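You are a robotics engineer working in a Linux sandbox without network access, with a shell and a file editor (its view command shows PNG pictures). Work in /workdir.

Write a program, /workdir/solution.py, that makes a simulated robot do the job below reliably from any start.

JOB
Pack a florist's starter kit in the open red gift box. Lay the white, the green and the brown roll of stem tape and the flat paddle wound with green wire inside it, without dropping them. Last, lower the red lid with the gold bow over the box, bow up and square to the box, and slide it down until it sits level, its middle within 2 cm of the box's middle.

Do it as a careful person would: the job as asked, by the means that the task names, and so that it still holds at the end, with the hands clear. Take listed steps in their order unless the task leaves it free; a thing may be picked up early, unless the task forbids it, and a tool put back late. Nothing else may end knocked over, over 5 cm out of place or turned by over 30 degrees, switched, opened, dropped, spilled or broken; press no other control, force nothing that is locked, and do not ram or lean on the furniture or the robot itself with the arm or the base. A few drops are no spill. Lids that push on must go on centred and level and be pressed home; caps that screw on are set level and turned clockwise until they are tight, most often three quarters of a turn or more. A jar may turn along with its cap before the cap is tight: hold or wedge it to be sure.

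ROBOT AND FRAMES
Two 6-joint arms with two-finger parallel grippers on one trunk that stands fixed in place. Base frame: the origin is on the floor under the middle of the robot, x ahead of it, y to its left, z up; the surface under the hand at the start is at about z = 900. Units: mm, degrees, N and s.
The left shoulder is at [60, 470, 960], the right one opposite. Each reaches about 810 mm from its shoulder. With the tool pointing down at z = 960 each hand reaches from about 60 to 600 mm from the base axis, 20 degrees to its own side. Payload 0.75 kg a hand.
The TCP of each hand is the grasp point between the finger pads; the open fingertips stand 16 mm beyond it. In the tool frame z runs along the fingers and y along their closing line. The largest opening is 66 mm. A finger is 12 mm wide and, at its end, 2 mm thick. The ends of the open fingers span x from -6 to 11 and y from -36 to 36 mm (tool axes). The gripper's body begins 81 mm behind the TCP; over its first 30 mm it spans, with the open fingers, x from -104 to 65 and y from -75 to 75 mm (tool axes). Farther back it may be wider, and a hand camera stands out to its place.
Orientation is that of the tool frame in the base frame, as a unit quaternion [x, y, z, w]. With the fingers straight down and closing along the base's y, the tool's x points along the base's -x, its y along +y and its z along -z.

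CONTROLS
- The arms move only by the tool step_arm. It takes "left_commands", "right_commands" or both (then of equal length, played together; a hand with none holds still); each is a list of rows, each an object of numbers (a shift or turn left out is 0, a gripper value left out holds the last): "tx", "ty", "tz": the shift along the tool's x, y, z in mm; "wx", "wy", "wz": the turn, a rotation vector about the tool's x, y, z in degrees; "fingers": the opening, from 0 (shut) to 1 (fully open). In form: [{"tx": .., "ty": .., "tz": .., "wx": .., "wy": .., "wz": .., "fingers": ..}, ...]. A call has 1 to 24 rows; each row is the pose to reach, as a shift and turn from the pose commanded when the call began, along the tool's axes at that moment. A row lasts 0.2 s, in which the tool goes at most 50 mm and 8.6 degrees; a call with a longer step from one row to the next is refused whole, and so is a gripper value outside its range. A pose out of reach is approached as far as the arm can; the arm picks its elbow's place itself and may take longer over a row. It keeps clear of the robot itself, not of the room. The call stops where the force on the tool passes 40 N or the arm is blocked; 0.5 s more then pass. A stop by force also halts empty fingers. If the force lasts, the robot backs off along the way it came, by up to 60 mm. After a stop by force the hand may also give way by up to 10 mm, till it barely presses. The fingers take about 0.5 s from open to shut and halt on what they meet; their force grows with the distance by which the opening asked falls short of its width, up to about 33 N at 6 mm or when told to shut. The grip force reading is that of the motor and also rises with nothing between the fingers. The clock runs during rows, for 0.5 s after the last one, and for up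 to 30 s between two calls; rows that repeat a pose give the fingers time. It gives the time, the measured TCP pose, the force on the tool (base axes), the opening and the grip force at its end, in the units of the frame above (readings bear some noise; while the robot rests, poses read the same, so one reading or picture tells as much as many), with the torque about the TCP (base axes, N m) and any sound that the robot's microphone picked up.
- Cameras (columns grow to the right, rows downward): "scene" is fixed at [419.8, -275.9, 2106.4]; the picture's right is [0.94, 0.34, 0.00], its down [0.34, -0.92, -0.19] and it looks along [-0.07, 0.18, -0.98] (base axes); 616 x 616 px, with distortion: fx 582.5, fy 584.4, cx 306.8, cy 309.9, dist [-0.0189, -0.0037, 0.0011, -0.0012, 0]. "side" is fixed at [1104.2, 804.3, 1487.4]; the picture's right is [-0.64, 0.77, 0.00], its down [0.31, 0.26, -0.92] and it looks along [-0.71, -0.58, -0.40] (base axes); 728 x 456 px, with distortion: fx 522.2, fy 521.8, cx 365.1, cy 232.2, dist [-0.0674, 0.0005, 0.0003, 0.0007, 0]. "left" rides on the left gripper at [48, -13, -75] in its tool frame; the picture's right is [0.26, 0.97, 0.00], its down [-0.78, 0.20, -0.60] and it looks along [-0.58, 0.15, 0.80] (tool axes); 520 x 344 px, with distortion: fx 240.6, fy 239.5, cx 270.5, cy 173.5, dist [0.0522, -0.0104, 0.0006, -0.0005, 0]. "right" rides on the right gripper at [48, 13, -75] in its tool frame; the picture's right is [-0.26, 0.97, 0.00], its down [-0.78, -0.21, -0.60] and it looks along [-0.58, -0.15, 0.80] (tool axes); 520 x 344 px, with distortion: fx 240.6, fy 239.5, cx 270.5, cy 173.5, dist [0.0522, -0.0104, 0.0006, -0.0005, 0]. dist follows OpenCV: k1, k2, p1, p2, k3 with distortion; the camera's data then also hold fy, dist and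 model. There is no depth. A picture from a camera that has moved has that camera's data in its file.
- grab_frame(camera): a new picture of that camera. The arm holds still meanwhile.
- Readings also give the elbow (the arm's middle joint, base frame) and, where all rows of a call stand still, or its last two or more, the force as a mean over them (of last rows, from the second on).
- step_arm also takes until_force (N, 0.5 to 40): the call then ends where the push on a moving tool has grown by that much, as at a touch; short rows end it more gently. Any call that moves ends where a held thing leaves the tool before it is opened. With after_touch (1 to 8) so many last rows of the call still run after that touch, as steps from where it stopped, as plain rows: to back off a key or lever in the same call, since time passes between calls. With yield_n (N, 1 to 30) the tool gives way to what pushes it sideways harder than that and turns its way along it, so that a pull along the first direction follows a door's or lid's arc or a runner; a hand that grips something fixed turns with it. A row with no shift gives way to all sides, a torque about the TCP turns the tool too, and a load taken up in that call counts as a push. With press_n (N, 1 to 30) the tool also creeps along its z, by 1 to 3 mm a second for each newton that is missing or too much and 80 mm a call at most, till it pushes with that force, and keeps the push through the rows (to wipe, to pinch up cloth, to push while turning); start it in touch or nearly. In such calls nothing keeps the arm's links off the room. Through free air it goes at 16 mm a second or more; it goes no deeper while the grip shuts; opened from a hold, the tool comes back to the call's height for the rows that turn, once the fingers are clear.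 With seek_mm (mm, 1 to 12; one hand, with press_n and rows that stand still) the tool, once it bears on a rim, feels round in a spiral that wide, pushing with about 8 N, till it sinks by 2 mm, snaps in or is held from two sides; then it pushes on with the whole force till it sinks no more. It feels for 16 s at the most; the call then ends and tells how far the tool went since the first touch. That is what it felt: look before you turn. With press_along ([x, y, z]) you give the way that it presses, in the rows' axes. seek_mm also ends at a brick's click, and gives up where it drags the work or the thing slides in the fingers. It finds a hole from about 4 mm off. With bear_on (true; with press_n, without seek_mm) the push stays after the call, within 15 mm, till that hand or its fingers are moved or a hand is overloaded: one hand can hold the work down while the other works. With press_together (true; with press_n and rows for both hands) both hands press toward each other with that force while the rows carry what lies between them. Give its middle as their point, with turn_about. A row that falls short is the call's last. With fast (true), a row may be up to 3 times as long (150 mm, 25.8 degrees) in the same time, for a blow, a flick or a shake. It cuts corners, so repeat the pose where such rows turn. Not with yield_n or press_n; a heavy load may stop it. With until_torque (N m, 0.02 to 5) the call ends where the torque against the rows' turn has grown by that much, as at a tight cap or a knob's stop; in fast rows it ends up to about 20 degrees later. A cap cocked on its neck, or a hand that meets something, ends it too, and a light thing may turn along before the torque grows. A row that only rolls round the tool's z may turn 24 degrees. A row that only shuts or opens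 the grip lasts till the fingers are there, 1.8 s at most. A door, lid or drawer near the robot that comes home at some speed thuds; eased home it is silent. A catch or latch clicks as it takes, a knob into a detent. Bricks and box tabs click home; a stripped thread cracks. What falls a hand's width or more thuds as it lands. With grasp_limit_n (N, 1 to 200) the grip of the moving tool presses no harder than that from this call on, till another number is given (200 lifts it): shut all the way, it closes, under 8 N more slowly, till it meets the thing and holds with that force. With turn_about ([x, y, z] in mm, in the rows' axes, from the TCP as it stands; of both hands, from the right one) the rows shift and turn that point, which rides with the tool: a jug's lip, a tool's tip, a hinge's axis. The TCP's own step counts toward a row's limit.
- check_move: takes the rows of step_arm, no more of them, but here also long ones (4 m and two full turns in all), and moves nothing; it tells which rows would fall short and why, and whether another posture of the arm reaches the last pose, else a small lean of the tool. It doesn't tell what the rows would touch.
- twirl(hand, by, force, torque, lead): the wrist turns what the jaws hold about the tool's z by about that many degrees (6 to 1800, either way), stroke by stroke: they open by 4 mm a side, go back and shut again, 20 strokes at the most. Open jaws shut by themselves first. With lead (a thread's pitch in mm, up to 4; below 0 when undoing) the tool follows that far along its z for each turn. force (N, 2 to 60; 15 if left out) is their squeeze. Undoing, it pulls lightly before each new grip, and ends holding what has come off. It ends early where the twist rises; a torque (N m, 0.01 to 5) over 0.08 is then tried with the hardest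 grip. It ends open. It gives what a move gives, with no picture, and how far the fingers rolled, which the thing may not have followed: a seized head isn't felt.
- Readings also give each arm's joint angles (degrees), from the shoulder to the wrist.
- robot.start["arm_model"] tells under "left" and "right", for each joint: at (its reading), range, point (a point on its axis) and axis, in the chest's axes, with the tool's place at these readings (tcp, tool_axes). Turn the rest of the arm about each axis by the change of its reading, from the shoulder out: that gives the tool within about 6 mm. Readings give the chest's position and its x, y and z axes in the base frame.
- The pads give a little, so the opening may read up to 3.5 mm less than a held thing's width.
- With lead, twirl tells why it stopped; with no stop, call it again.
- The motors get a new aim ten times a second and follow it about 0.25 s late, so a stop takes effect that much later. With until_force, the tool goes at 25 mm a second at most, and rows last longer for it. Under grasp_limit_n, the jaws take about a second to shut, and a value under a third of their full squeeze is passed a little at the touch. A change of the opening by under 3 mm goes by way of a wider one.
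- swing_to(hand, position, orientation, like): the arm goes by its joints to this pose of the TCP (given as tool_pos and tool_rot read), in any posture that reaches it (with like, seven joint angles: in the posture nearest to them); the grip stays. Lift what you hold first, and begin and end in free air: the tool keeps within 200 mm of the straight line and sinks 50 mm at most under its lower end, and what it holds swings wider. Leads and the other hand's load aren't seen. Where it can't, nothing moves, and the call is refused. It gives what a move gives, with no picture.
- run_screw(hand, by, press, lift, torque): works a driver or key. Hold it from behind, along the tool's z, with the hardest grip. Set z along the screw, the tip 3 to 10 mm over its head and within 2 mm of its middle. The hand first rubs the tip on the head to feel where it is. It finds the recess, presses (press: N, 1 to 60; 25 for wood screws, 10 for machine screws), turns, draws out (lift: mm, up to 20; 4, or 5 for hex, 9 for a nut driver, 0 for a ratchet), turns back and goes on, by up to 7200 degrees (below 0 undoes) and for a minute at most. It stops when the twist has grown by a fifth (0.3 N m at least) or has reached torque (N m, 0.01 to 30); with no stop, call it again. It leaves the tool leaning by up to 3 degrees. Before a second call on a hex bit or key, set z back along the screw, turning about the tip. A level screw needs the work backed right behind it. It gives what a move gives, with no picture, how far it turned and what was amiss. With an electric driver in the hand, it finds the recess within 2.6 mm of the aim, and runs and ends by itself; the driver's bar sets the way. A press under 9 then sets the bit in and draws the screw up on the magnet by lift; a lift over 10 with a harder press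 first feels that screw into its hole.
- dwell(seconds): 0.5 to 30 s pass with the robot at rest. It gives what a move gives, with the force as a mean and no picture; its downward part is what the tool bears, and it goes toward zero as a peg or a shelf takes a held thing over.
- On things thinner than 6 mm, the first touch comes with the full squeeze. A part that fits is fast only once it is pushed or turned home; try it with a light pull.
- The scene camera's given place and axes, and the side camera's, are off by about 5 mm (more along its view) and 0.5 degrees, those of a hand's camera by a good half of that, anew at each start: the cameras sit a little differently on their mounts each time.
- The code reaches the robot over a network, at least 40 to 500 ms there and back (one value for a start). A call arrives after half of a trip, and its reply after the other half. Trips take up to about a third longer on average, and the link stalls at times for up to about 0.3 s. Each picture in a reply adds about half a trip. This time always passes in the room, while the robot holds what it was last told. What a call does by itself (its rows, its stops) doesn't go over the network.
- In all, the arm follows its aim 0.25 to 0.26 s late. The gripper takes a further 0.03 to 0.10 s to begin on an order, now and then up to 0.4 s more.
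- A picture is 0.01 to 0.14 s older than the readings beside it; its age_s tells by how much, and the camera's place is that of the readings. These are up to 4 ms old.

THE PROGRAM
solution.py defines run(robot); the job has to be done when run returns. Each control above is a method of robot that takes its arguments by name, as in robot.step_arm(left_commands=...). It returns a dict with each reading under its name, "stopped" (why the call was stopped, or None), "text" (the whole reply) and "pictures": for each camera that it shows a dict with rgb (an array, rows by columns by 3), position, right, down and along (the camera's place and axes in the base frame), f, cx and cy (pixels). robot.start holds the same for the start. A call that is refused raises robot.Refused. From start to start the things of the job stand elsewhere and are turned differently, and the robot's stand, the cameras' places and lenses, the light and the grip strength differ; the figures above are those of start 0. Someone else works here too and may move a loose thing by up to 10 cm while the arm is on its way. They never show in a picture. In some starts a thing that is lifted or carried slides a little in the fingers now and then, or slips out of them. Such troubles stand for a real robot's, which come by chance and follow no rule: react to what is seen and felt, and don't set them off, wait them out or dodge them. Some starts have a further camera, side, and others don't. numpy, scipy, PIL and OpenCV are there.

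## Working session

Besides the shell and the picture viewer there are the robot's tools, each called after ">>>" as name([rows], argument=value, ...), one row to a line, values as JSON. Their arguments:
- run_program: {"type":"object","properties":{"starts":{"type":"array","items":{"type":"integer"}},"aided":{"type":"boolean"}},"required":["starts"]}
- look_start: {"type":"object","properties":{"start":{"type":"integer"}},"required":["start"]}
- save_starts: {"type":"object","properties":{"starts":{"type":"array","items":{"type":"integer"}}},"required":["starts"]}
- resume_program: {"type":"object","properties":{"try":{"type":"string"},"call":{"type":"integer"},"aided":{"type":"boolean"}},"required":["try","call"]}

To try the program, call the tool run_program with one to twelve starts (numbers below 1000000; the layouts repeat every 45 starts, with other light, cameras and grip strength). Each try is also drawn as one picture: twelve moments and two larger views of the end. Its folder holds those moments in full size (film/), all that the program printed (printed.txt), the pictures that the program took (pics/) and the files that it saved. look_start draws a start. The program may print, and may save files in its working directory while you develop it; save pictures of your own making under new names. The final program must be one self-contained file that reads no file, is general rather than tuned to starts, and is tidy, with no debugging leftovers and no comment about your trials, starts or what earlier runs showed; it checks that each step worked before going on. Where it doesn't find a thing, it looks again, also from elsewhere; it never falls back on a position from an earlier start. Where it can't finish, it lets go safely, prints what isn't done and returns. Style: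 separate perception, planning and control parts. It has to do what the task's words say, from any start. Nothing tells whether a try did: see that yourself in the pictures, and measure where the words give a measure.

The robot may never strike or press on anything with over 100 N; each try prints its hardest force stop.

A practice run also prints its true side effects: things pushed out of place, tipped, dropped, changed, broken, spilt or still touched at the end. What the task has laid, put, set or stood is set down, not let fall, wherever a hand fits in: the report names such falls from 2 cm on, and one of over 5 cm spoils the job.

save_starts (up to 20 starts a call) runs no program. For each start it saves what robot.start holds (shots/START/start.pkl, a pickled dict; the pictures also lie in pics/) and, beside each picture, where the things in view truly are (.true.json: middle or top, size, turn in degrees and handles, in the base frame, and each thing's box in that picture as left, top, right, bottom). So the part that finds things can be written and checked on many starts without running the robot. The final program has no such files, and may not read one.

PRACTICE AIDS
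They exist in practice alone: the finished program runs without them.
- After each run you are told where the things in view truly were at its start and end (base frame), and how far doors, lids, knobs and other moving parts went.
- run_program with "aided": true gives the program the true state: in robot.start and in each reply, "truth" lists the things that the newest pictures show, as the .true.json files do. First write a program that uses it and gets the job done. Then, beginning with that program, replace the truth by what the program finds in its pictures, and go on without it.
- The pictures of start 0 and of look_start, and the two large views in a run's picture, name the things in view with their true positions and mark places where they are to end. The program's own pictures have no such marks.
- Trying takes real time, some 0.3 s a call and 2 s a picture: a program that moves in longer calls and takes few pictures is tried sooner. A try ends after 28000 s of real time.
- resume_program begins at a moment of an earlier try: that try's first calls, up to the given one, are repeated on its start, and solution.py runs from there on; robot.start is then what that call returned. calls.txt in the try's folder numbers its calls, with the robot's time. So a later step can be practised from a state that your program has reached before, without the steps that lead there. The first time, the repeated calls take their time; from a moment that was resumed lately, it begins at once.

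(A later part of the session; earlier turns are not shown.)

```bash
cd /workdir; cat > dev/montage.py <<'E'
import sys,cv2,numpy as np
def montage(files,out,cols,scale=1.0,labels=None):
    ims=[cv2.imread(f) if isinstance(f,str) else f for f in files]
    ims=[cv2.resize(i,None,fx=scale,fy=scale,interpolation=cv2.INTER_AREA if scale<1 else cv2.INTER_CUBIC) for i in ims]
    h=max(i.shape[0] for i in ims); w=max(i.shape[1] for i in ims)
    rows=(len(ims)+cols-1)//cols
    M=np.zeros((rows*h,cols*w,3),np.uint8)
    for k,i in enumerate(ims):
        r,c=divmod(k,cols); M[r*h:r*h+i.shape[0],c*w:c*w+i.shape[1]]=i
        t=labels[k] if labels else (files[k][-28:] if isinstance(files[k],str) else str(k))
        cv2.putText(M,t,(c*w+4,r*h+14),0,0.45,(0,255,255),1)
    cv2.imwrite(out,M)
if __name__=='__main__':
    montage(sys.argv[4:],sys.argv[1],int(sys.argv[2]),float(sys.argv[3]))
E
mkdir -p v; python3 dev/montage.py v/a.png 3 1 shots/{1,2,3,4,5,6}/pics/000_scene.png; python3 dev/montage.py v/b.png 3 1 shots/{7,9,11,14,18,20}/pics/000_scene.png;  python3 dev/montage.py v/c.png 3 1 shots/{1,2,3,11,12,16}/pics/000_right.png shots/{1,2,11}/pics/000_left.png
```

```text
(no output)
```

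View /workdir/v/a.png

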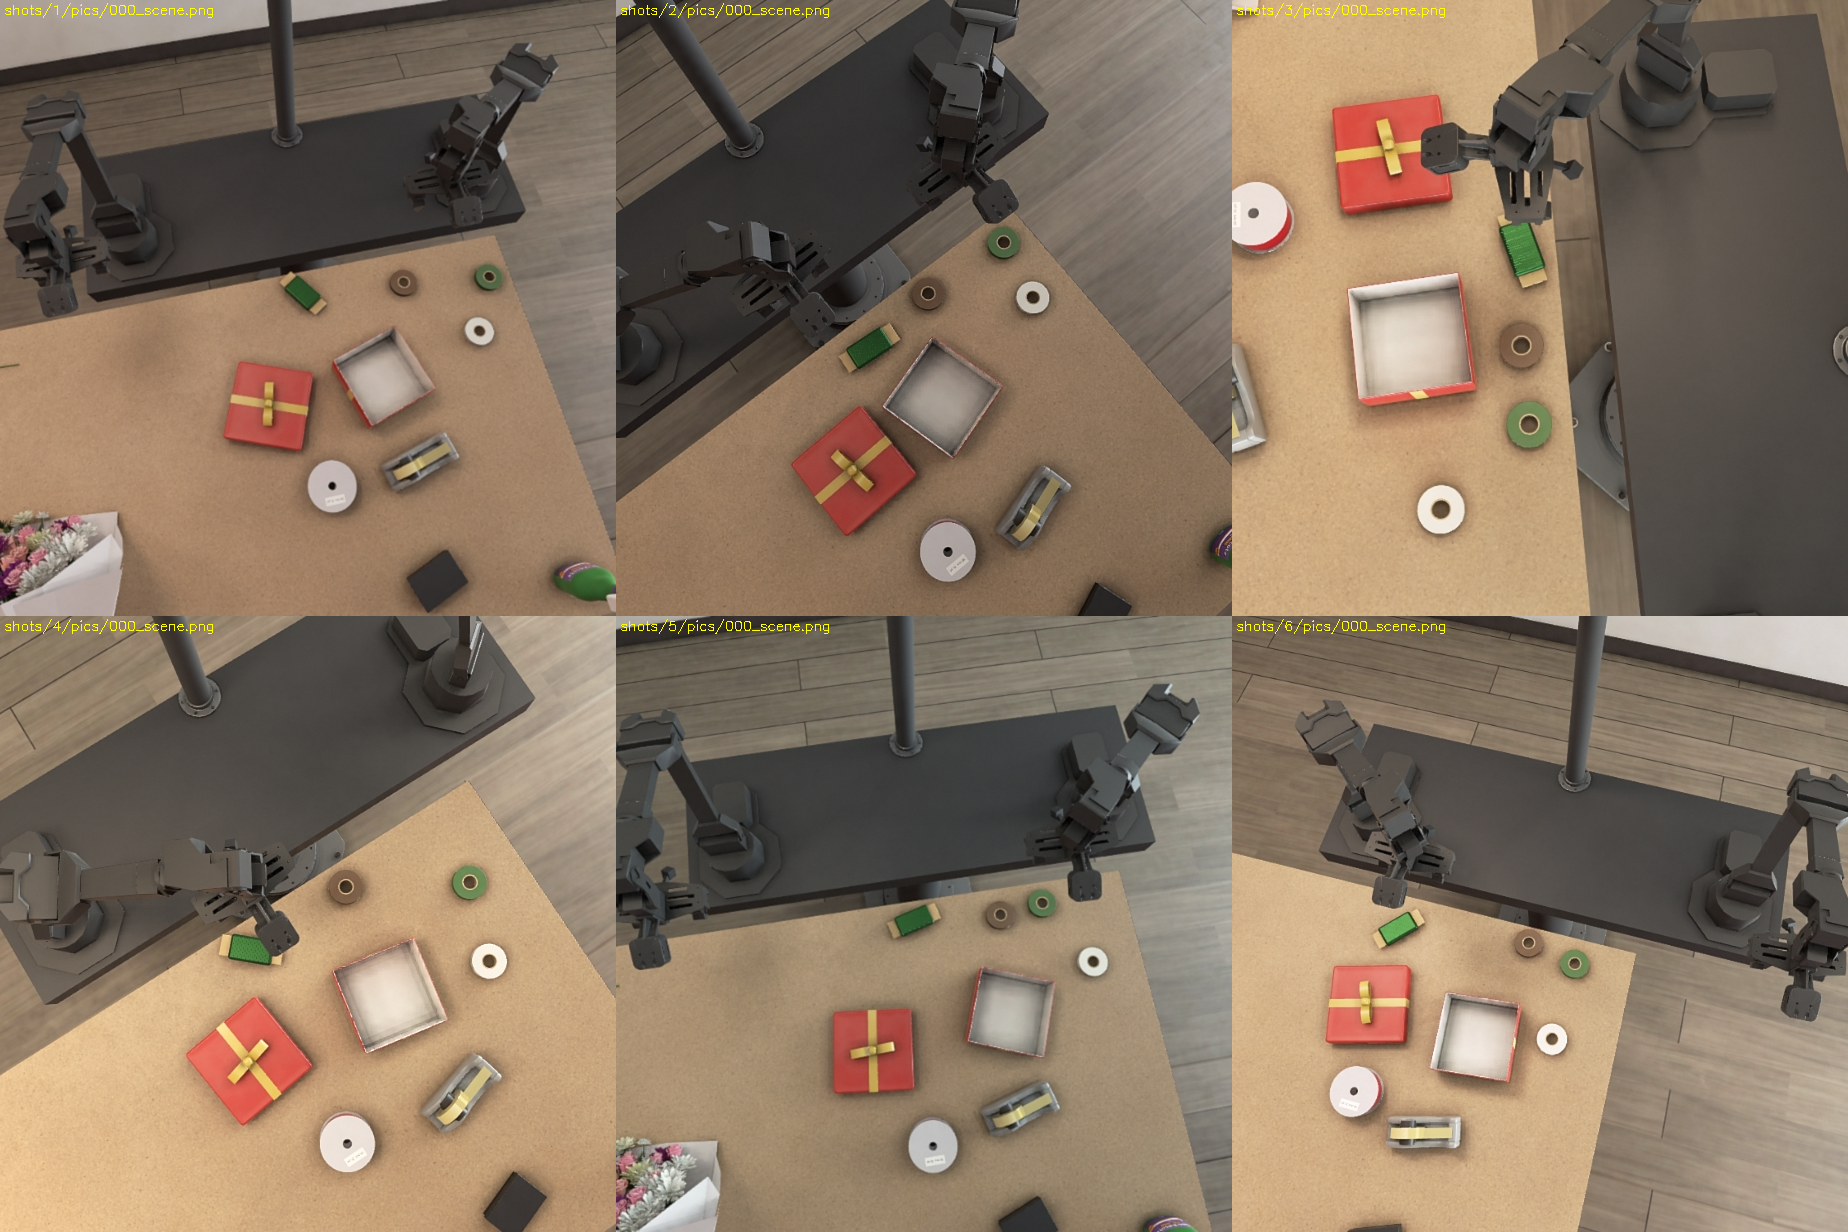

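View /workdir/v/b.png

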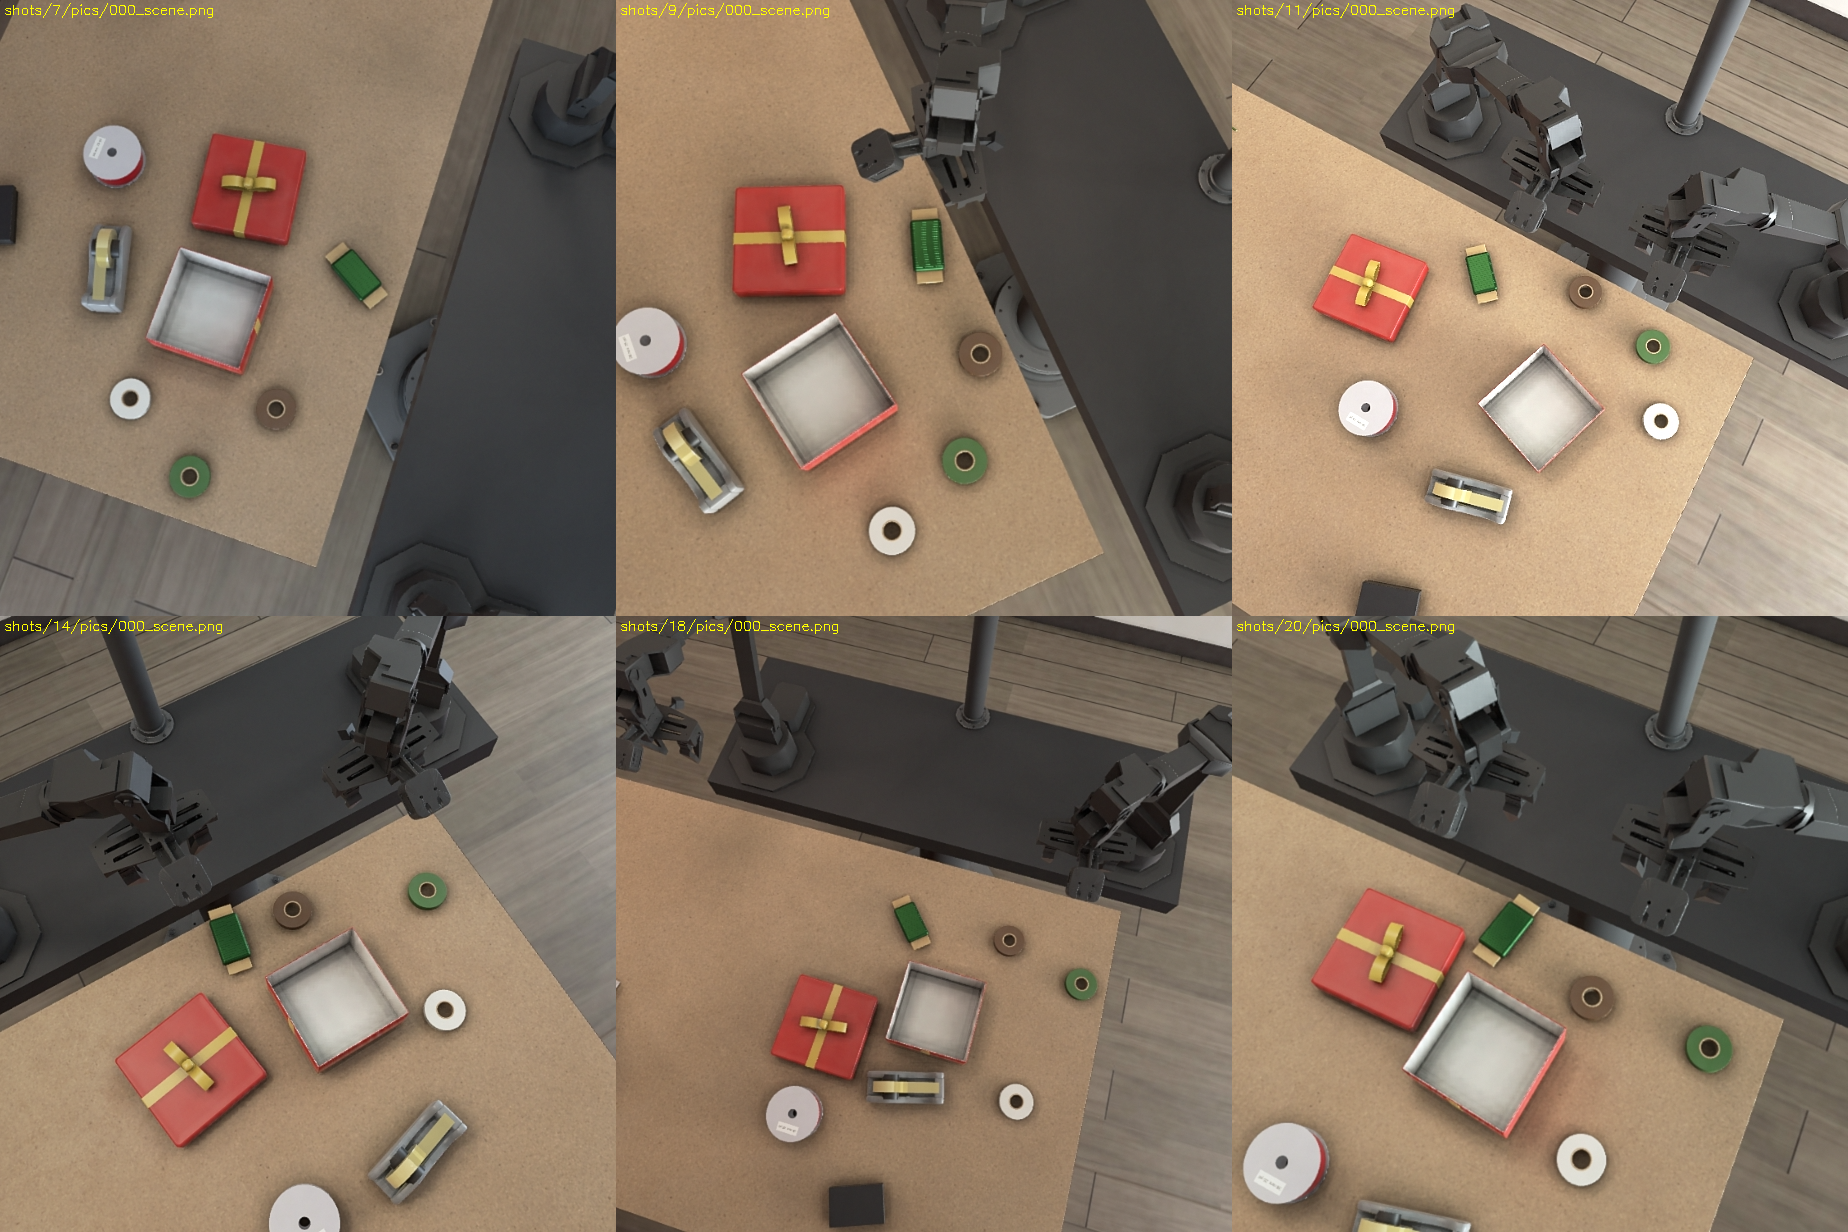

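View /workdir/v/c.png

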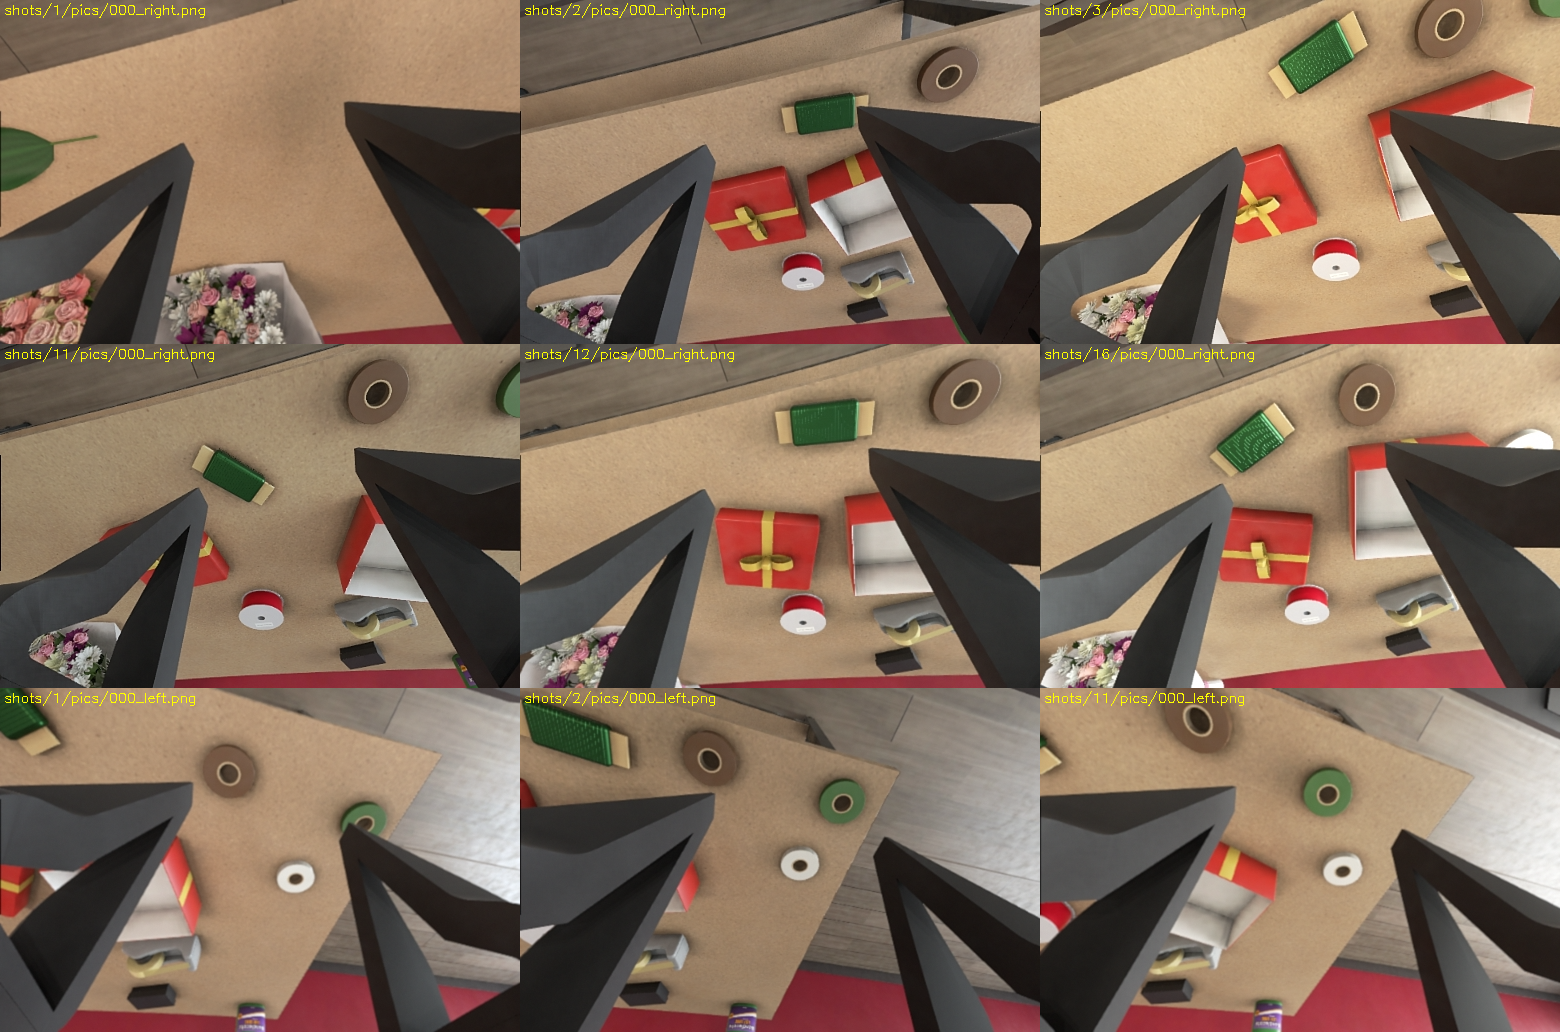

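```bash
cd /workdir; cat > dev/crop.py <<'E'
import json,cv2,sys
sys.path.insert(0,'dev')
from montage import montage
ims=[];lab=[]
for s in range(30):
  for cam in ['side','right']:
    t=json.load(open(f'shots/{s}/pics/000_{cam}.true.json'))['things']
    im=cv2.imread(f'shots/{s}/pics/000_{cam}.png')
    for x in t:
        if x['name']=='box lid' and 'box' in x:
            l,tp,r,b=x['box']
            if r-l>(85 if cam=='side' else 104):
                cx,cy=(l+r)//2,(tp+b)//2
                c=im[max(0,cy-45):cy+45,max(0,cx-60):cx+60]
                ims.append(c);lab.append(f'{s} {cam}')
print(len(ims))
montage(ims[:16],'v/a.png',4,4,lab)
E
python3 dev/crop.py
```

```text
42
```

View /workdir/v/a.png

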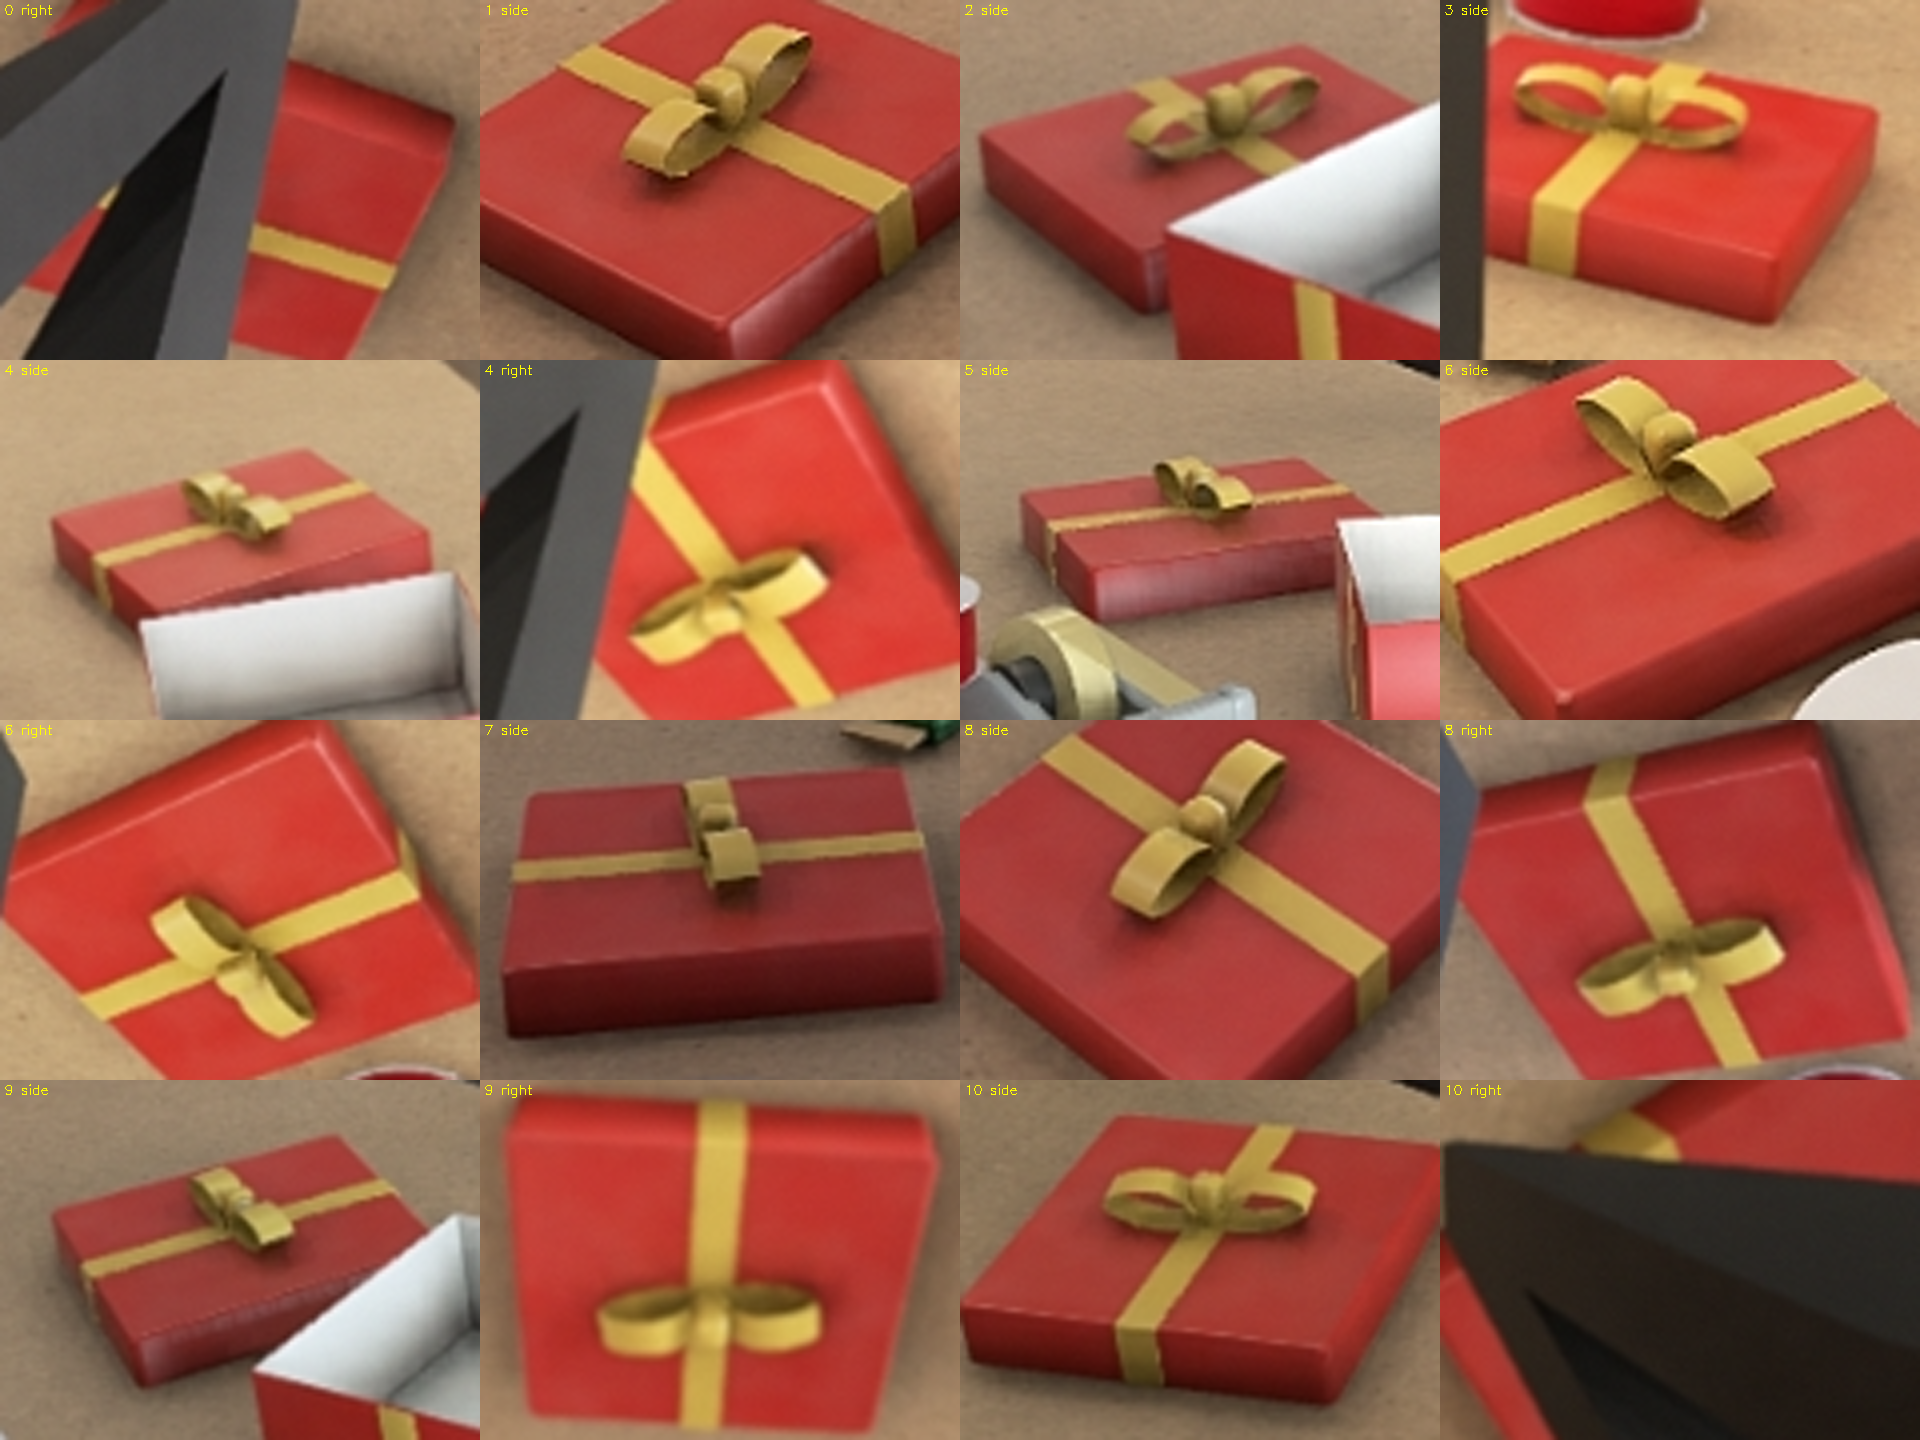

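```bash
cd /workdir; cat > solution.py <<'E'
import numpy as np, pickle, time, os
from scipy.spatial.transform import Rotation as Rot
LOG=[]
def pose(r,h):
    return np.array(r[h+'_tool_pos'],float), Rot.from_quat(r[h+'_tool_rot'])
SH={'left':np.array([60,470,960.]),'right':np.array([60,-470,960.])}
def tool_rot(h,p,tilt,roll):
    d=np.array(p)-SH[h]; az=np.degrees(np.arctan2(d[1],d[0]))
    return Rot.from_euler('z',az,degrees=True)*Rot.from_euler('y',180-tilt,degrees=True)*Rot.from_euler('z',roll,degrees=True)
def run(robot):
    print(os.getcwd(), os.listdir('.'), os.path.exists('/workdir/dev'), [x for x in dir(robot) if not x.startswith('_')])
    st={'r':robot.start}
    def rec(tag,r):
        LOG.append((tag,r)); st['r']=r; return r
    def go(h,p,R,show=False):
        p0,R0=pose(st['r'],h)
        d=R0.inv().apply(np.array(p)-p0); w=(R0.inv()*R).as_rotvec(degrees=True)
        n=int(max(1,np.ceil(np.linalg.norm(d)/35),np.ceil(np.linalg.norm(w)/7)))
        rows=[dict(zip(['tx','ty','tz','wx','wy','wz'],map(float,np.r_[d,w]*(k+1)/n))) for k in range(n)]
        t=time.time()
        r=rec('go',robot.step_arm(**{h+'_commands':rows}))
        p1,R1=pose(r,h)
        print('go',h,np.round(p,1),'err',np.round(p1-p,1),np.round((R1*R.inv()).as_rotvec(degrees=True),2),'F',r[h+'_force'],'t',r['time_s'],r['stopped'],list(r['pictures']),round(time.time()-t,2))
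        if show: print(r['text']); print(list(r))
    first=True
    for h,p,tilt,roll in [('right',(380,-150,1060),0,0),('right',(400,-200,1020),0,-40),('right',(470,-50,1080),25,0),('right',(520,0,1070),45,0),('right',(520,0,1070),45,40),('right',(480,-300,1050),0,60),('right',(300,-400,1150),0,0),
        ('left',(380,200,1060),0,0),('left',(380,200,1000),0,60),('left',(480,80,1080),25,0),('left',(520,30,1070),40,0),('left',(520,30,1070),40,-40)]:
        R=tool_rot(h,p,tilt,roll)
        for k in range(3):
            go(h,np.array(p,float),R,first); first=False
        t=time.time()
        r=rec('pic',robot.grab_frame(camera=h)); print('grab',list(r),list(r['pictures']),time.time()-t)
        st['r']=[x for tg,x in LOG if tg=='go'][-1]
        if tilt==45 and roll==0: print(r['text']); LOG.append(('pic',robot.grab_frame(camera='side')));LOG.append(('pic',robot.grab_frame(camera='scene')))
    print(robot.check_move(left_commands=[{'tz':50},{'tz':150},{'tz':300}])['text'])
    pickle.dump(LOG,open('log.pkl','wb'))
E
```

```text
(no output)
```

>>> run_program(starts=[0], aided=true)

```text
start 0: the program ran to its end; ended at 46 s after 51 calls; force stops 0; side effects: none; picture: runs/003_start0/film.png
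truly, at the start (base frame, mm): stem tape middle [587.0, 200.0, 906.0], turned -23.0 degrees; gift box top [536.0, 28.0, 904.0], turned 156.0 degrees; stem tape middle [478.0, 215.0, 906.0], turned 2.0 degrees; stem tape middle [315.0, 67.0, 906.0], turned 165.0 degrees; paddle of florist wire middle [351.0, -126.0, 909.0], turned -106.0 degrees; box lid middle [527.0, -317.0, 926.0], turned -34.0 degrees; gift box middle [536.0, 28.0, 936.0], turned 156.0 degrees
truly, at the end (base frame, mm): stem tape middle [587.0, 200.0, 906.0], turned -23.0 degrees; gift box top [536.0, 28.0, 904.0], turned 156.0 degrees; stem tape middle [478.0, 215.0, 906.0], turned 2.0 degrees; stem tape middle [315.0, 67.0, 906.0], turned 165.0 degrees; paddle of florist wire middle [351.0, -126.0, 909.0], turned -106.0 degrees; box lid middle [527.0, -317.0, 926.0], turned -34.0 degrees; gift box middle [536.0, 28.0, 936.0], turned 156.0 degrees; tape dispenser middle [750.0, 0.0, 936.0], turned -75.0 degrees; new ribbon spool middle [744.0, -190.0, 920.0], turned -90.0 degrees
 2.27
go right [ 300. -400. 1150.] err [-3.7 -1.   3.7] [ 0.42 -0.52 -0.05] F [3.4, 1.3, 4.2] t 25.0 None [] 0.83
go right [ 300. -400. 1150.] err [-3.2 -1.9  2.1] [ 0.06 -0.45 -0.05] F [0.5, -1.5, 5.5] t 25.8 None [] 0.87
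grab ['stopped', 'text', 'taken', 'truth', 'pictures'] ['right'] 1.7067227363586426
go left [ 380.  200. 1060.] err [-0.5  3.9 -3.7] [ 0.94 -0.1   0.28] F [-10.8, 9.7, -6.9] t 29.4 None [] 3.03
go left [ 380.  200. 1060.] err [ 1.2 -1.3 -0.5] [ 0.47 -0.05 -0.08] F [-11.2, 9.7, -7.1] t 30.1 None [] 0.94
go left [ 380.  200. 1060.] err [ 0.1 -3.6 -0.7] [-0.24  0.33 -0.08] F [5.6, -6.2, 6.7] t 30.9 None [] 0.76
grab ['stopped', 'text', 'taken', 'truth', 'pictures'] ['left'] 1.6867918968200684
go left [ 380.  200. 1000.] err [-0.1  0.   0.9] [0.   0.   0.18] F [4.3, -4.8, 5.4] t 33.5 None [] 2.05
go left [ 380.  200. 1000.] err [ 0.3 -0.3  0.3] [-0.09 -0.07 -0.07] F [4.2, -4.8, 5.3] t 34.3 None [] 0.79
go left [ 380.  200. 1000.] err [-0.6  0.5 -1.9] [ 0.09  0.07 -0.07] F [6.1, -6.1, 4.6] t 35.1 None [] 0.71
grab ['stopped', 'text', 'taken', 'truth', 'pictures'] ['left'] 1.1965630054473877
go left [ 480.   80. 1080.] err [0.3 3.1 1. ] [ 0.05  0.26 -0.3 ] F [-17.3, 17.6, -10.3] t 37.6 None [] 2.34
go left [ 480.   80. 1080.] err [-0.1 -0.2  1.3] [ 0.18 -0.37  0.3 ] F [-10.0, 9.9, -4.1] t 38.4 None [] 1.62
go left [ 480.   80. 1080.] err [-0.7 -1.9 -1.3] [ 0.06  0.04 -0.11] F [-17.8, 16.9, -11.7] t 39.2 None [] 0.91
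grab ['stopped', 'text', 'taken', 'truth', 'pictures'] ['left'] 1.3035717010498047
go left [ 520.   30. 1070.] err [0.3 2.5 2.7] [0.13 0.31 0.15] F [-7.5, 7.9, -0.1] t 40.5 None [] 1.1
go left [ 520.   30. 1070.] err [ 1.5 -0.4  1.8] [-0.52 -0.14 -0.05] F [3.1, -1.6, 6.0] t 41.3 None [] 0.95
go left [ 520.   30. 1070.] err [-0.1 -1.8 -1.6] [-0.04 -0.21 -0.01] F [2.7, -2.2, 5.4] t 42.1 None [] 0.77
grab ['stopped', 'text', 'taken', 'truth', 'pictures'] ['left'] 1.3902482986450195
go left [ 520.   30. 1070.] err [-2.4 -1.2 -4.2] [ 0.51  0.24 -0.34] F [-8.4, 7.6, -2.3] t 44.1 None [] 1.83
go left [ 520.   30. 1070.] err [-0.4 -0.1 -2.2] [ 0.31  0.05 -0.11] F [-16.2, 14.5, -10.1] t 44.9 None [] 1.72
go left [ 520.   30. 1070.] err [ 0.2 -0.3  1.2] [-0.16  0.14  0.23] F [-2.7, 2.3, 0.6] t 45.7 None [] 1.02
grab ['stopped', 'text', 'taken', 'truth', 'pictures'] ['left'] 1.3828513622283936
left hand would fall short: row 2, 3 (row 2: the arm is stretched; short by 42.0 mm and 0.0 degrees; no clear posture reaches the last pose from here)
```

```bash
cd /workdir; ls runs/003_start0 runs/003_start0/*/; head -60 runs/003_start0/printed.txt | cut -c1-400; head -5 runs/003_start0/calls.txt | cut -c1-300
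```

```text
runs/003_start0:
calls.txt
film
film.png
log.pkl
pics
printed.txt
solution.py

runs/003_start0/film/:
00_0s.png
01_6s.png
02_11s.png
03_11s.png
04_14s.png
05_20s.png
06_26s.png
07_31s.png
08_38s.png
09_38s.png
10_44s.png
11_46s.png

runs/003_start0/pics/:
000_left.json
000_left.png
000_right.json
000_right.png
000_scene.json
000_scene.png
000_side.json
000_side.png
004_right.json
004_right.png
009_right.json
009_right.png
014_right.json
014_right.png
018_right.json
018_right.png
019_side.json
019_side.png
020_scene.json
020_scene.png
024_right.json
024_right.png
029_right.json
029_right.png
034_right.json
034_right.png
039_left.json
039_left.png
043_left.json
043_left.png
048_left.json
048_left.png
052_left.json
052_left.png
057_left.json
057_left.png
/workdir/runs/003_start0 ['.link', 'solution.py', 'printed.txt', 'pics'] True ['Refused', 'start']
go right [ 380. -150. 1060.] err [-0.3  0.9 -4.8] [-0.41  0.7  -0.33] F [11.1, 13.5, 6.8] t 2.0 None [] 2.26
time_s: 2.0
left_tool_pos: [251.0, 660.0, 1152.7]
left_tool_rot: [-0.001, 1.0, -0.009, -0.011]
left_force: [-1.5, -0.8, -3.1]
left_ft_torque: [0.16, -0.29, -0.01]
left_gripper_width: 65.9
left_finger_force: 0.2
left_joint angles: [-44.7, -13.4, 0.0, 86.7, -0.3, 108.5, -44.7]
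left_elbow: [51.9, 464.0, 1266.3]
right_tool_pos: [379.7, -149.1, 1055.2]
right_tool_rot: [-0.38, 0.925, -0.001, -0.007]
right_force: [11.1, 13.5, 6.8]
right_ft_torque: [-0.32, 0.14, -0.02]
right_gripper_width: 66.1
right_finger_force: 0.0
right_joint angles: [45.0, 19.8, 0.0, 64.0, 0.2, 97.1, 0.3]
right_elbow: [170.9, -359.2, 1222.1]
right joints allow a turn about the tool's z of: [170.0, -170.0]
chest position: [-0.1, 0.0, 960.1]
chest axes: [[1.0, 0.0, 0.0], [0.0, 1.0, 0.0], [0.0, 0.0, 1.0]]
['stopped', 'text', 'time_s', 'left_tool_pos', 'left_tool_rot', 'left_force', 'left_ft_torque', 'left_gripper_width', 'left_finger_force', 'left_joint angles', 'left_elbow', 'right_tool_pos', 'right_tool_rot', 'right_force', 'right_ft_torque', 'right_gripper_width', 'right_finger_force', 'right_joint angles', 'right_elbow', "right joints allow a turn about the tool's z of", 'chest position', 'ches
go right [ 380. -150. 1060.] err [ 0.7  1.1 -5.6] [-0.22  0.53  0.18] F [10.3, 10.4, 2.1] t 2.8 None [] 0.72
go right [ 380. -150. 1060.] err [ 0.6 -0.3 -0.6] [-0.    0.    0.18] F [9.4, 9.9, 2.7] t 3.6 None [] 0.88
grab ['stopped', 'text', 'taken', 'truth', 'pictures'] ['right'] 1.4238934516906738
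go right [ 400. -200. 1020.] err [ 0.2 -0.4  2.3] [ 0.31 -0.19 -0.22] F [14.2, 11.1, 3.8] t 5.6 None [] 1.85
go right [ 400. -200. 1020.] err [ 0.7 -0.7  2.4] [ 0.31 -0.19  0.1 ] F [8.5, 6.8, 1.6] t 6.4 None [] 1.43
go right [ 400. -200. 1020.] err [ 0.7 -0.7  2.4] [ 0.31 -0.19  0.1 ] F [4.9, 3.2, 0.4] t 7.2 None [] 0.7
grab ['stopped', 'text', 'taken', 'truth', 'pictures'] ['right'] 1.227910041809082
go right [ 470.  -50. 1080.] err [-4.2 -3.7  6.3] [-0.23 -0.03 -0.06] F [-16.9, -17.4, -11.2] t 9.1 None [] 1.54
go right [ 470.  -50. 1080.] err [ 0.1  1.2 -0.2] [-0.22 -0.27 -0.2 ] F [-17.1, -18.7, -10.4] t 9.9 None [] 0.91
go right [ 470.  -50. 1080.] err [-0.1  1.7  0.1] [ 0.09 -0.05  0.25] F [-16.8, -15.6, -9.7] t 10.7 None [] 0.77
grab ['stopped', 'text', 'taken', 'truth', 'pictures'] ['right'] 1.9653000831604004
go right [ 520.    0. 1070.] err [-1.1 -1.1  4.8] [ 0.19 -0.09  0.16] F [-1.7, -1.3, 4.7] t 12.0 None [] 1.16
go right [ 520.    0. 1070.] err [2.3 0.7 0.8] [ 0.47 -0.32 -0.29] F [3.4, 3.3, 7.5] t 13.0 None [] 0.97
go right [ 520.    0. 1070.] err [ 0.5 -0.7 -5.5] [-0.48  0.41  0.01] F [-15.0, -15.0, -7.6] t 13.9 None [] 0.94
grab ['stopped', 'text', 'taken', 'truth', 'pictures'] ['right'] 1.50107741355896
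taken
go right [ 520.    0. 1070.] err [ 0.4  0.9 -3.7] [-0.25  0.08  0.41] F [-15.5, -15.8, -8.5] t 16.2 None [] 1.61
go right [ 520.    0. 1070.] err [ 1.3  0.2 -0.8] [ 0.12  0.21 -0.43] F [3.9, 1.7, 3.8] t 17.0 None [] 0.77
go right [ 520.    0. 1070.] err [ 0.9 -0.  -2.5] [-0.19  0.28 -0.26] F [8.4, 7.7, 4.6] t 17.8 None [] 0.97
grab ['stopped', 'text', 'taken', 'truth', 'pictures'] ['right'] 1.5633971691131592
go right [ 480. -300. 1050.] err [ 3.6  2.7 -7.6] [0.4  0.1  0.88] F [18.7, 8.4, 4.9] t 20.3 None [] 2.28
go right [ 480. -300. 1050.] err [-1.6 -0.2 -1.3] [0.22 0.65 0.15] F [12.9, 5.7, 1.1] t 21.1 None [] 1.45
go right [ 480. -300. 1050.] err [-1.1 -2.3  0.1] [-0.29  0.22 -0.72] F [13.8, 5.1, 3.4] t 21.9 None [] 0.8
grab ['stopped', 'text', 'taken', 'truth', 'pictures'] ['right'] 1.1892945766448975
go right [ 300. -400. 1150.] err [0.3 0.6 4.1] [ 0.7  -1.64 -0.16] F [9.2, 4.4, 8.9] t 24.2 None [] 2.27
go right [ 300. -400. 1150.] err [-3.7 -1.   3.7] [ 0.42 -0.52 -0.05] F [3.4, 1.3, 4.2] t 25.0 None [] 0.83
go right [ 300. -400. 1150.] err [-3.2 -1.9  2.1] [ 0.06 -0.45 -0.05] F [0.5, -1.5, 5.5] t 25.8 None [] 0.87
grab ['stopped', 'text', 'taken', 'truth', 'pictures'] ['right'] 1.7067227363586426
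go left [ 380.  200. 1060.] err [-0.5  3.9 -3.7] [ 0.94 -0.1   0.28] F [-10.8, 9.7, -6.9] t 29.4 None [] 3.03
go left [ 380.  200. 1060.] err [ 1.2 -1.3 -0.5] [ 0.47 -0.05 -0.08] F [-11.2, 9.7, -7.1] t 30.1 None [] 0.94
go left [ 380.  200. 1060.] err [ 0.1 -3.6 -0.7] [-0.24  0.33 -0.08] F [5.6, -6.2, 6.7] t 30.9 None [] 0.76
grab ['stopped', 'text', 'taken', 'truth', 'pictures'] ['left'] 1.6867918968200684
go left [ 380.  200. 1000.] err [-0.1  0.   0.9] [0.   0.   0.18] F [4.3, -4.8, 5.4] t 33.5 None [] 2.05
go left [ 380.  200. 1000.] err [ 0.3 -0.3  0.3] [-0.09 -0.07 -0.07] F [4.2, -4.8, 5.3] t 34.3 None [] 0.79
go left [ 380.  200. 1000.] err [-0.6  0.5 -1.9] [ 0.09  0.07 -0.07] F [6.1, -6.1, 4.6] t 35.1 None [] 0.71
grab ['stopped', 'text', 'taken', 'truth', 'pictures'] ['left'] 1.1965630054473877
go left [ 480.   80. 1080.] err [0.3 3.1 1. ] [ 0.05  0.26 -0.3 ] F [-17.3, 17.6, -10.3] t 37.6 None [] 2.34
1 2.0 s step_arm
2 2.8 s step_arm
3 3.6 s step_arm
4 3.7 s grab_frame
5 5.6 s step_arm
```

```bash
cd /workdir; python3 dev/montage.py v/a.png 4 0.95 runs/003_start0/pics/0{04,09,14,18,24,29,34}_right.png runs/003_start0/pics/0{39,43,48,52,57}_left.png; python3 dev/montage.py v/b.png 2 1.3 runs/003_start0/pics/019_side.png runs/003_start0/pics/020_scene.png; cat runs/003_start0/pics/018_right.json
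```

```text
{"position": [451.1, -53.0, 1084.8], "right": [-0.5634, 0.8068, 0.178], "down": [0.2414, -0.0453, 0.9693], "along": [0.7902, 0.5891, -0.1692], "f": 240.6, "cx": 270.5, "cy": 173.5, "fy": 239.5, "dist": [0.0522, -0.0104, 0.0006, -0.0005, 0], "model": "radial", "age_s": 0.033}
```

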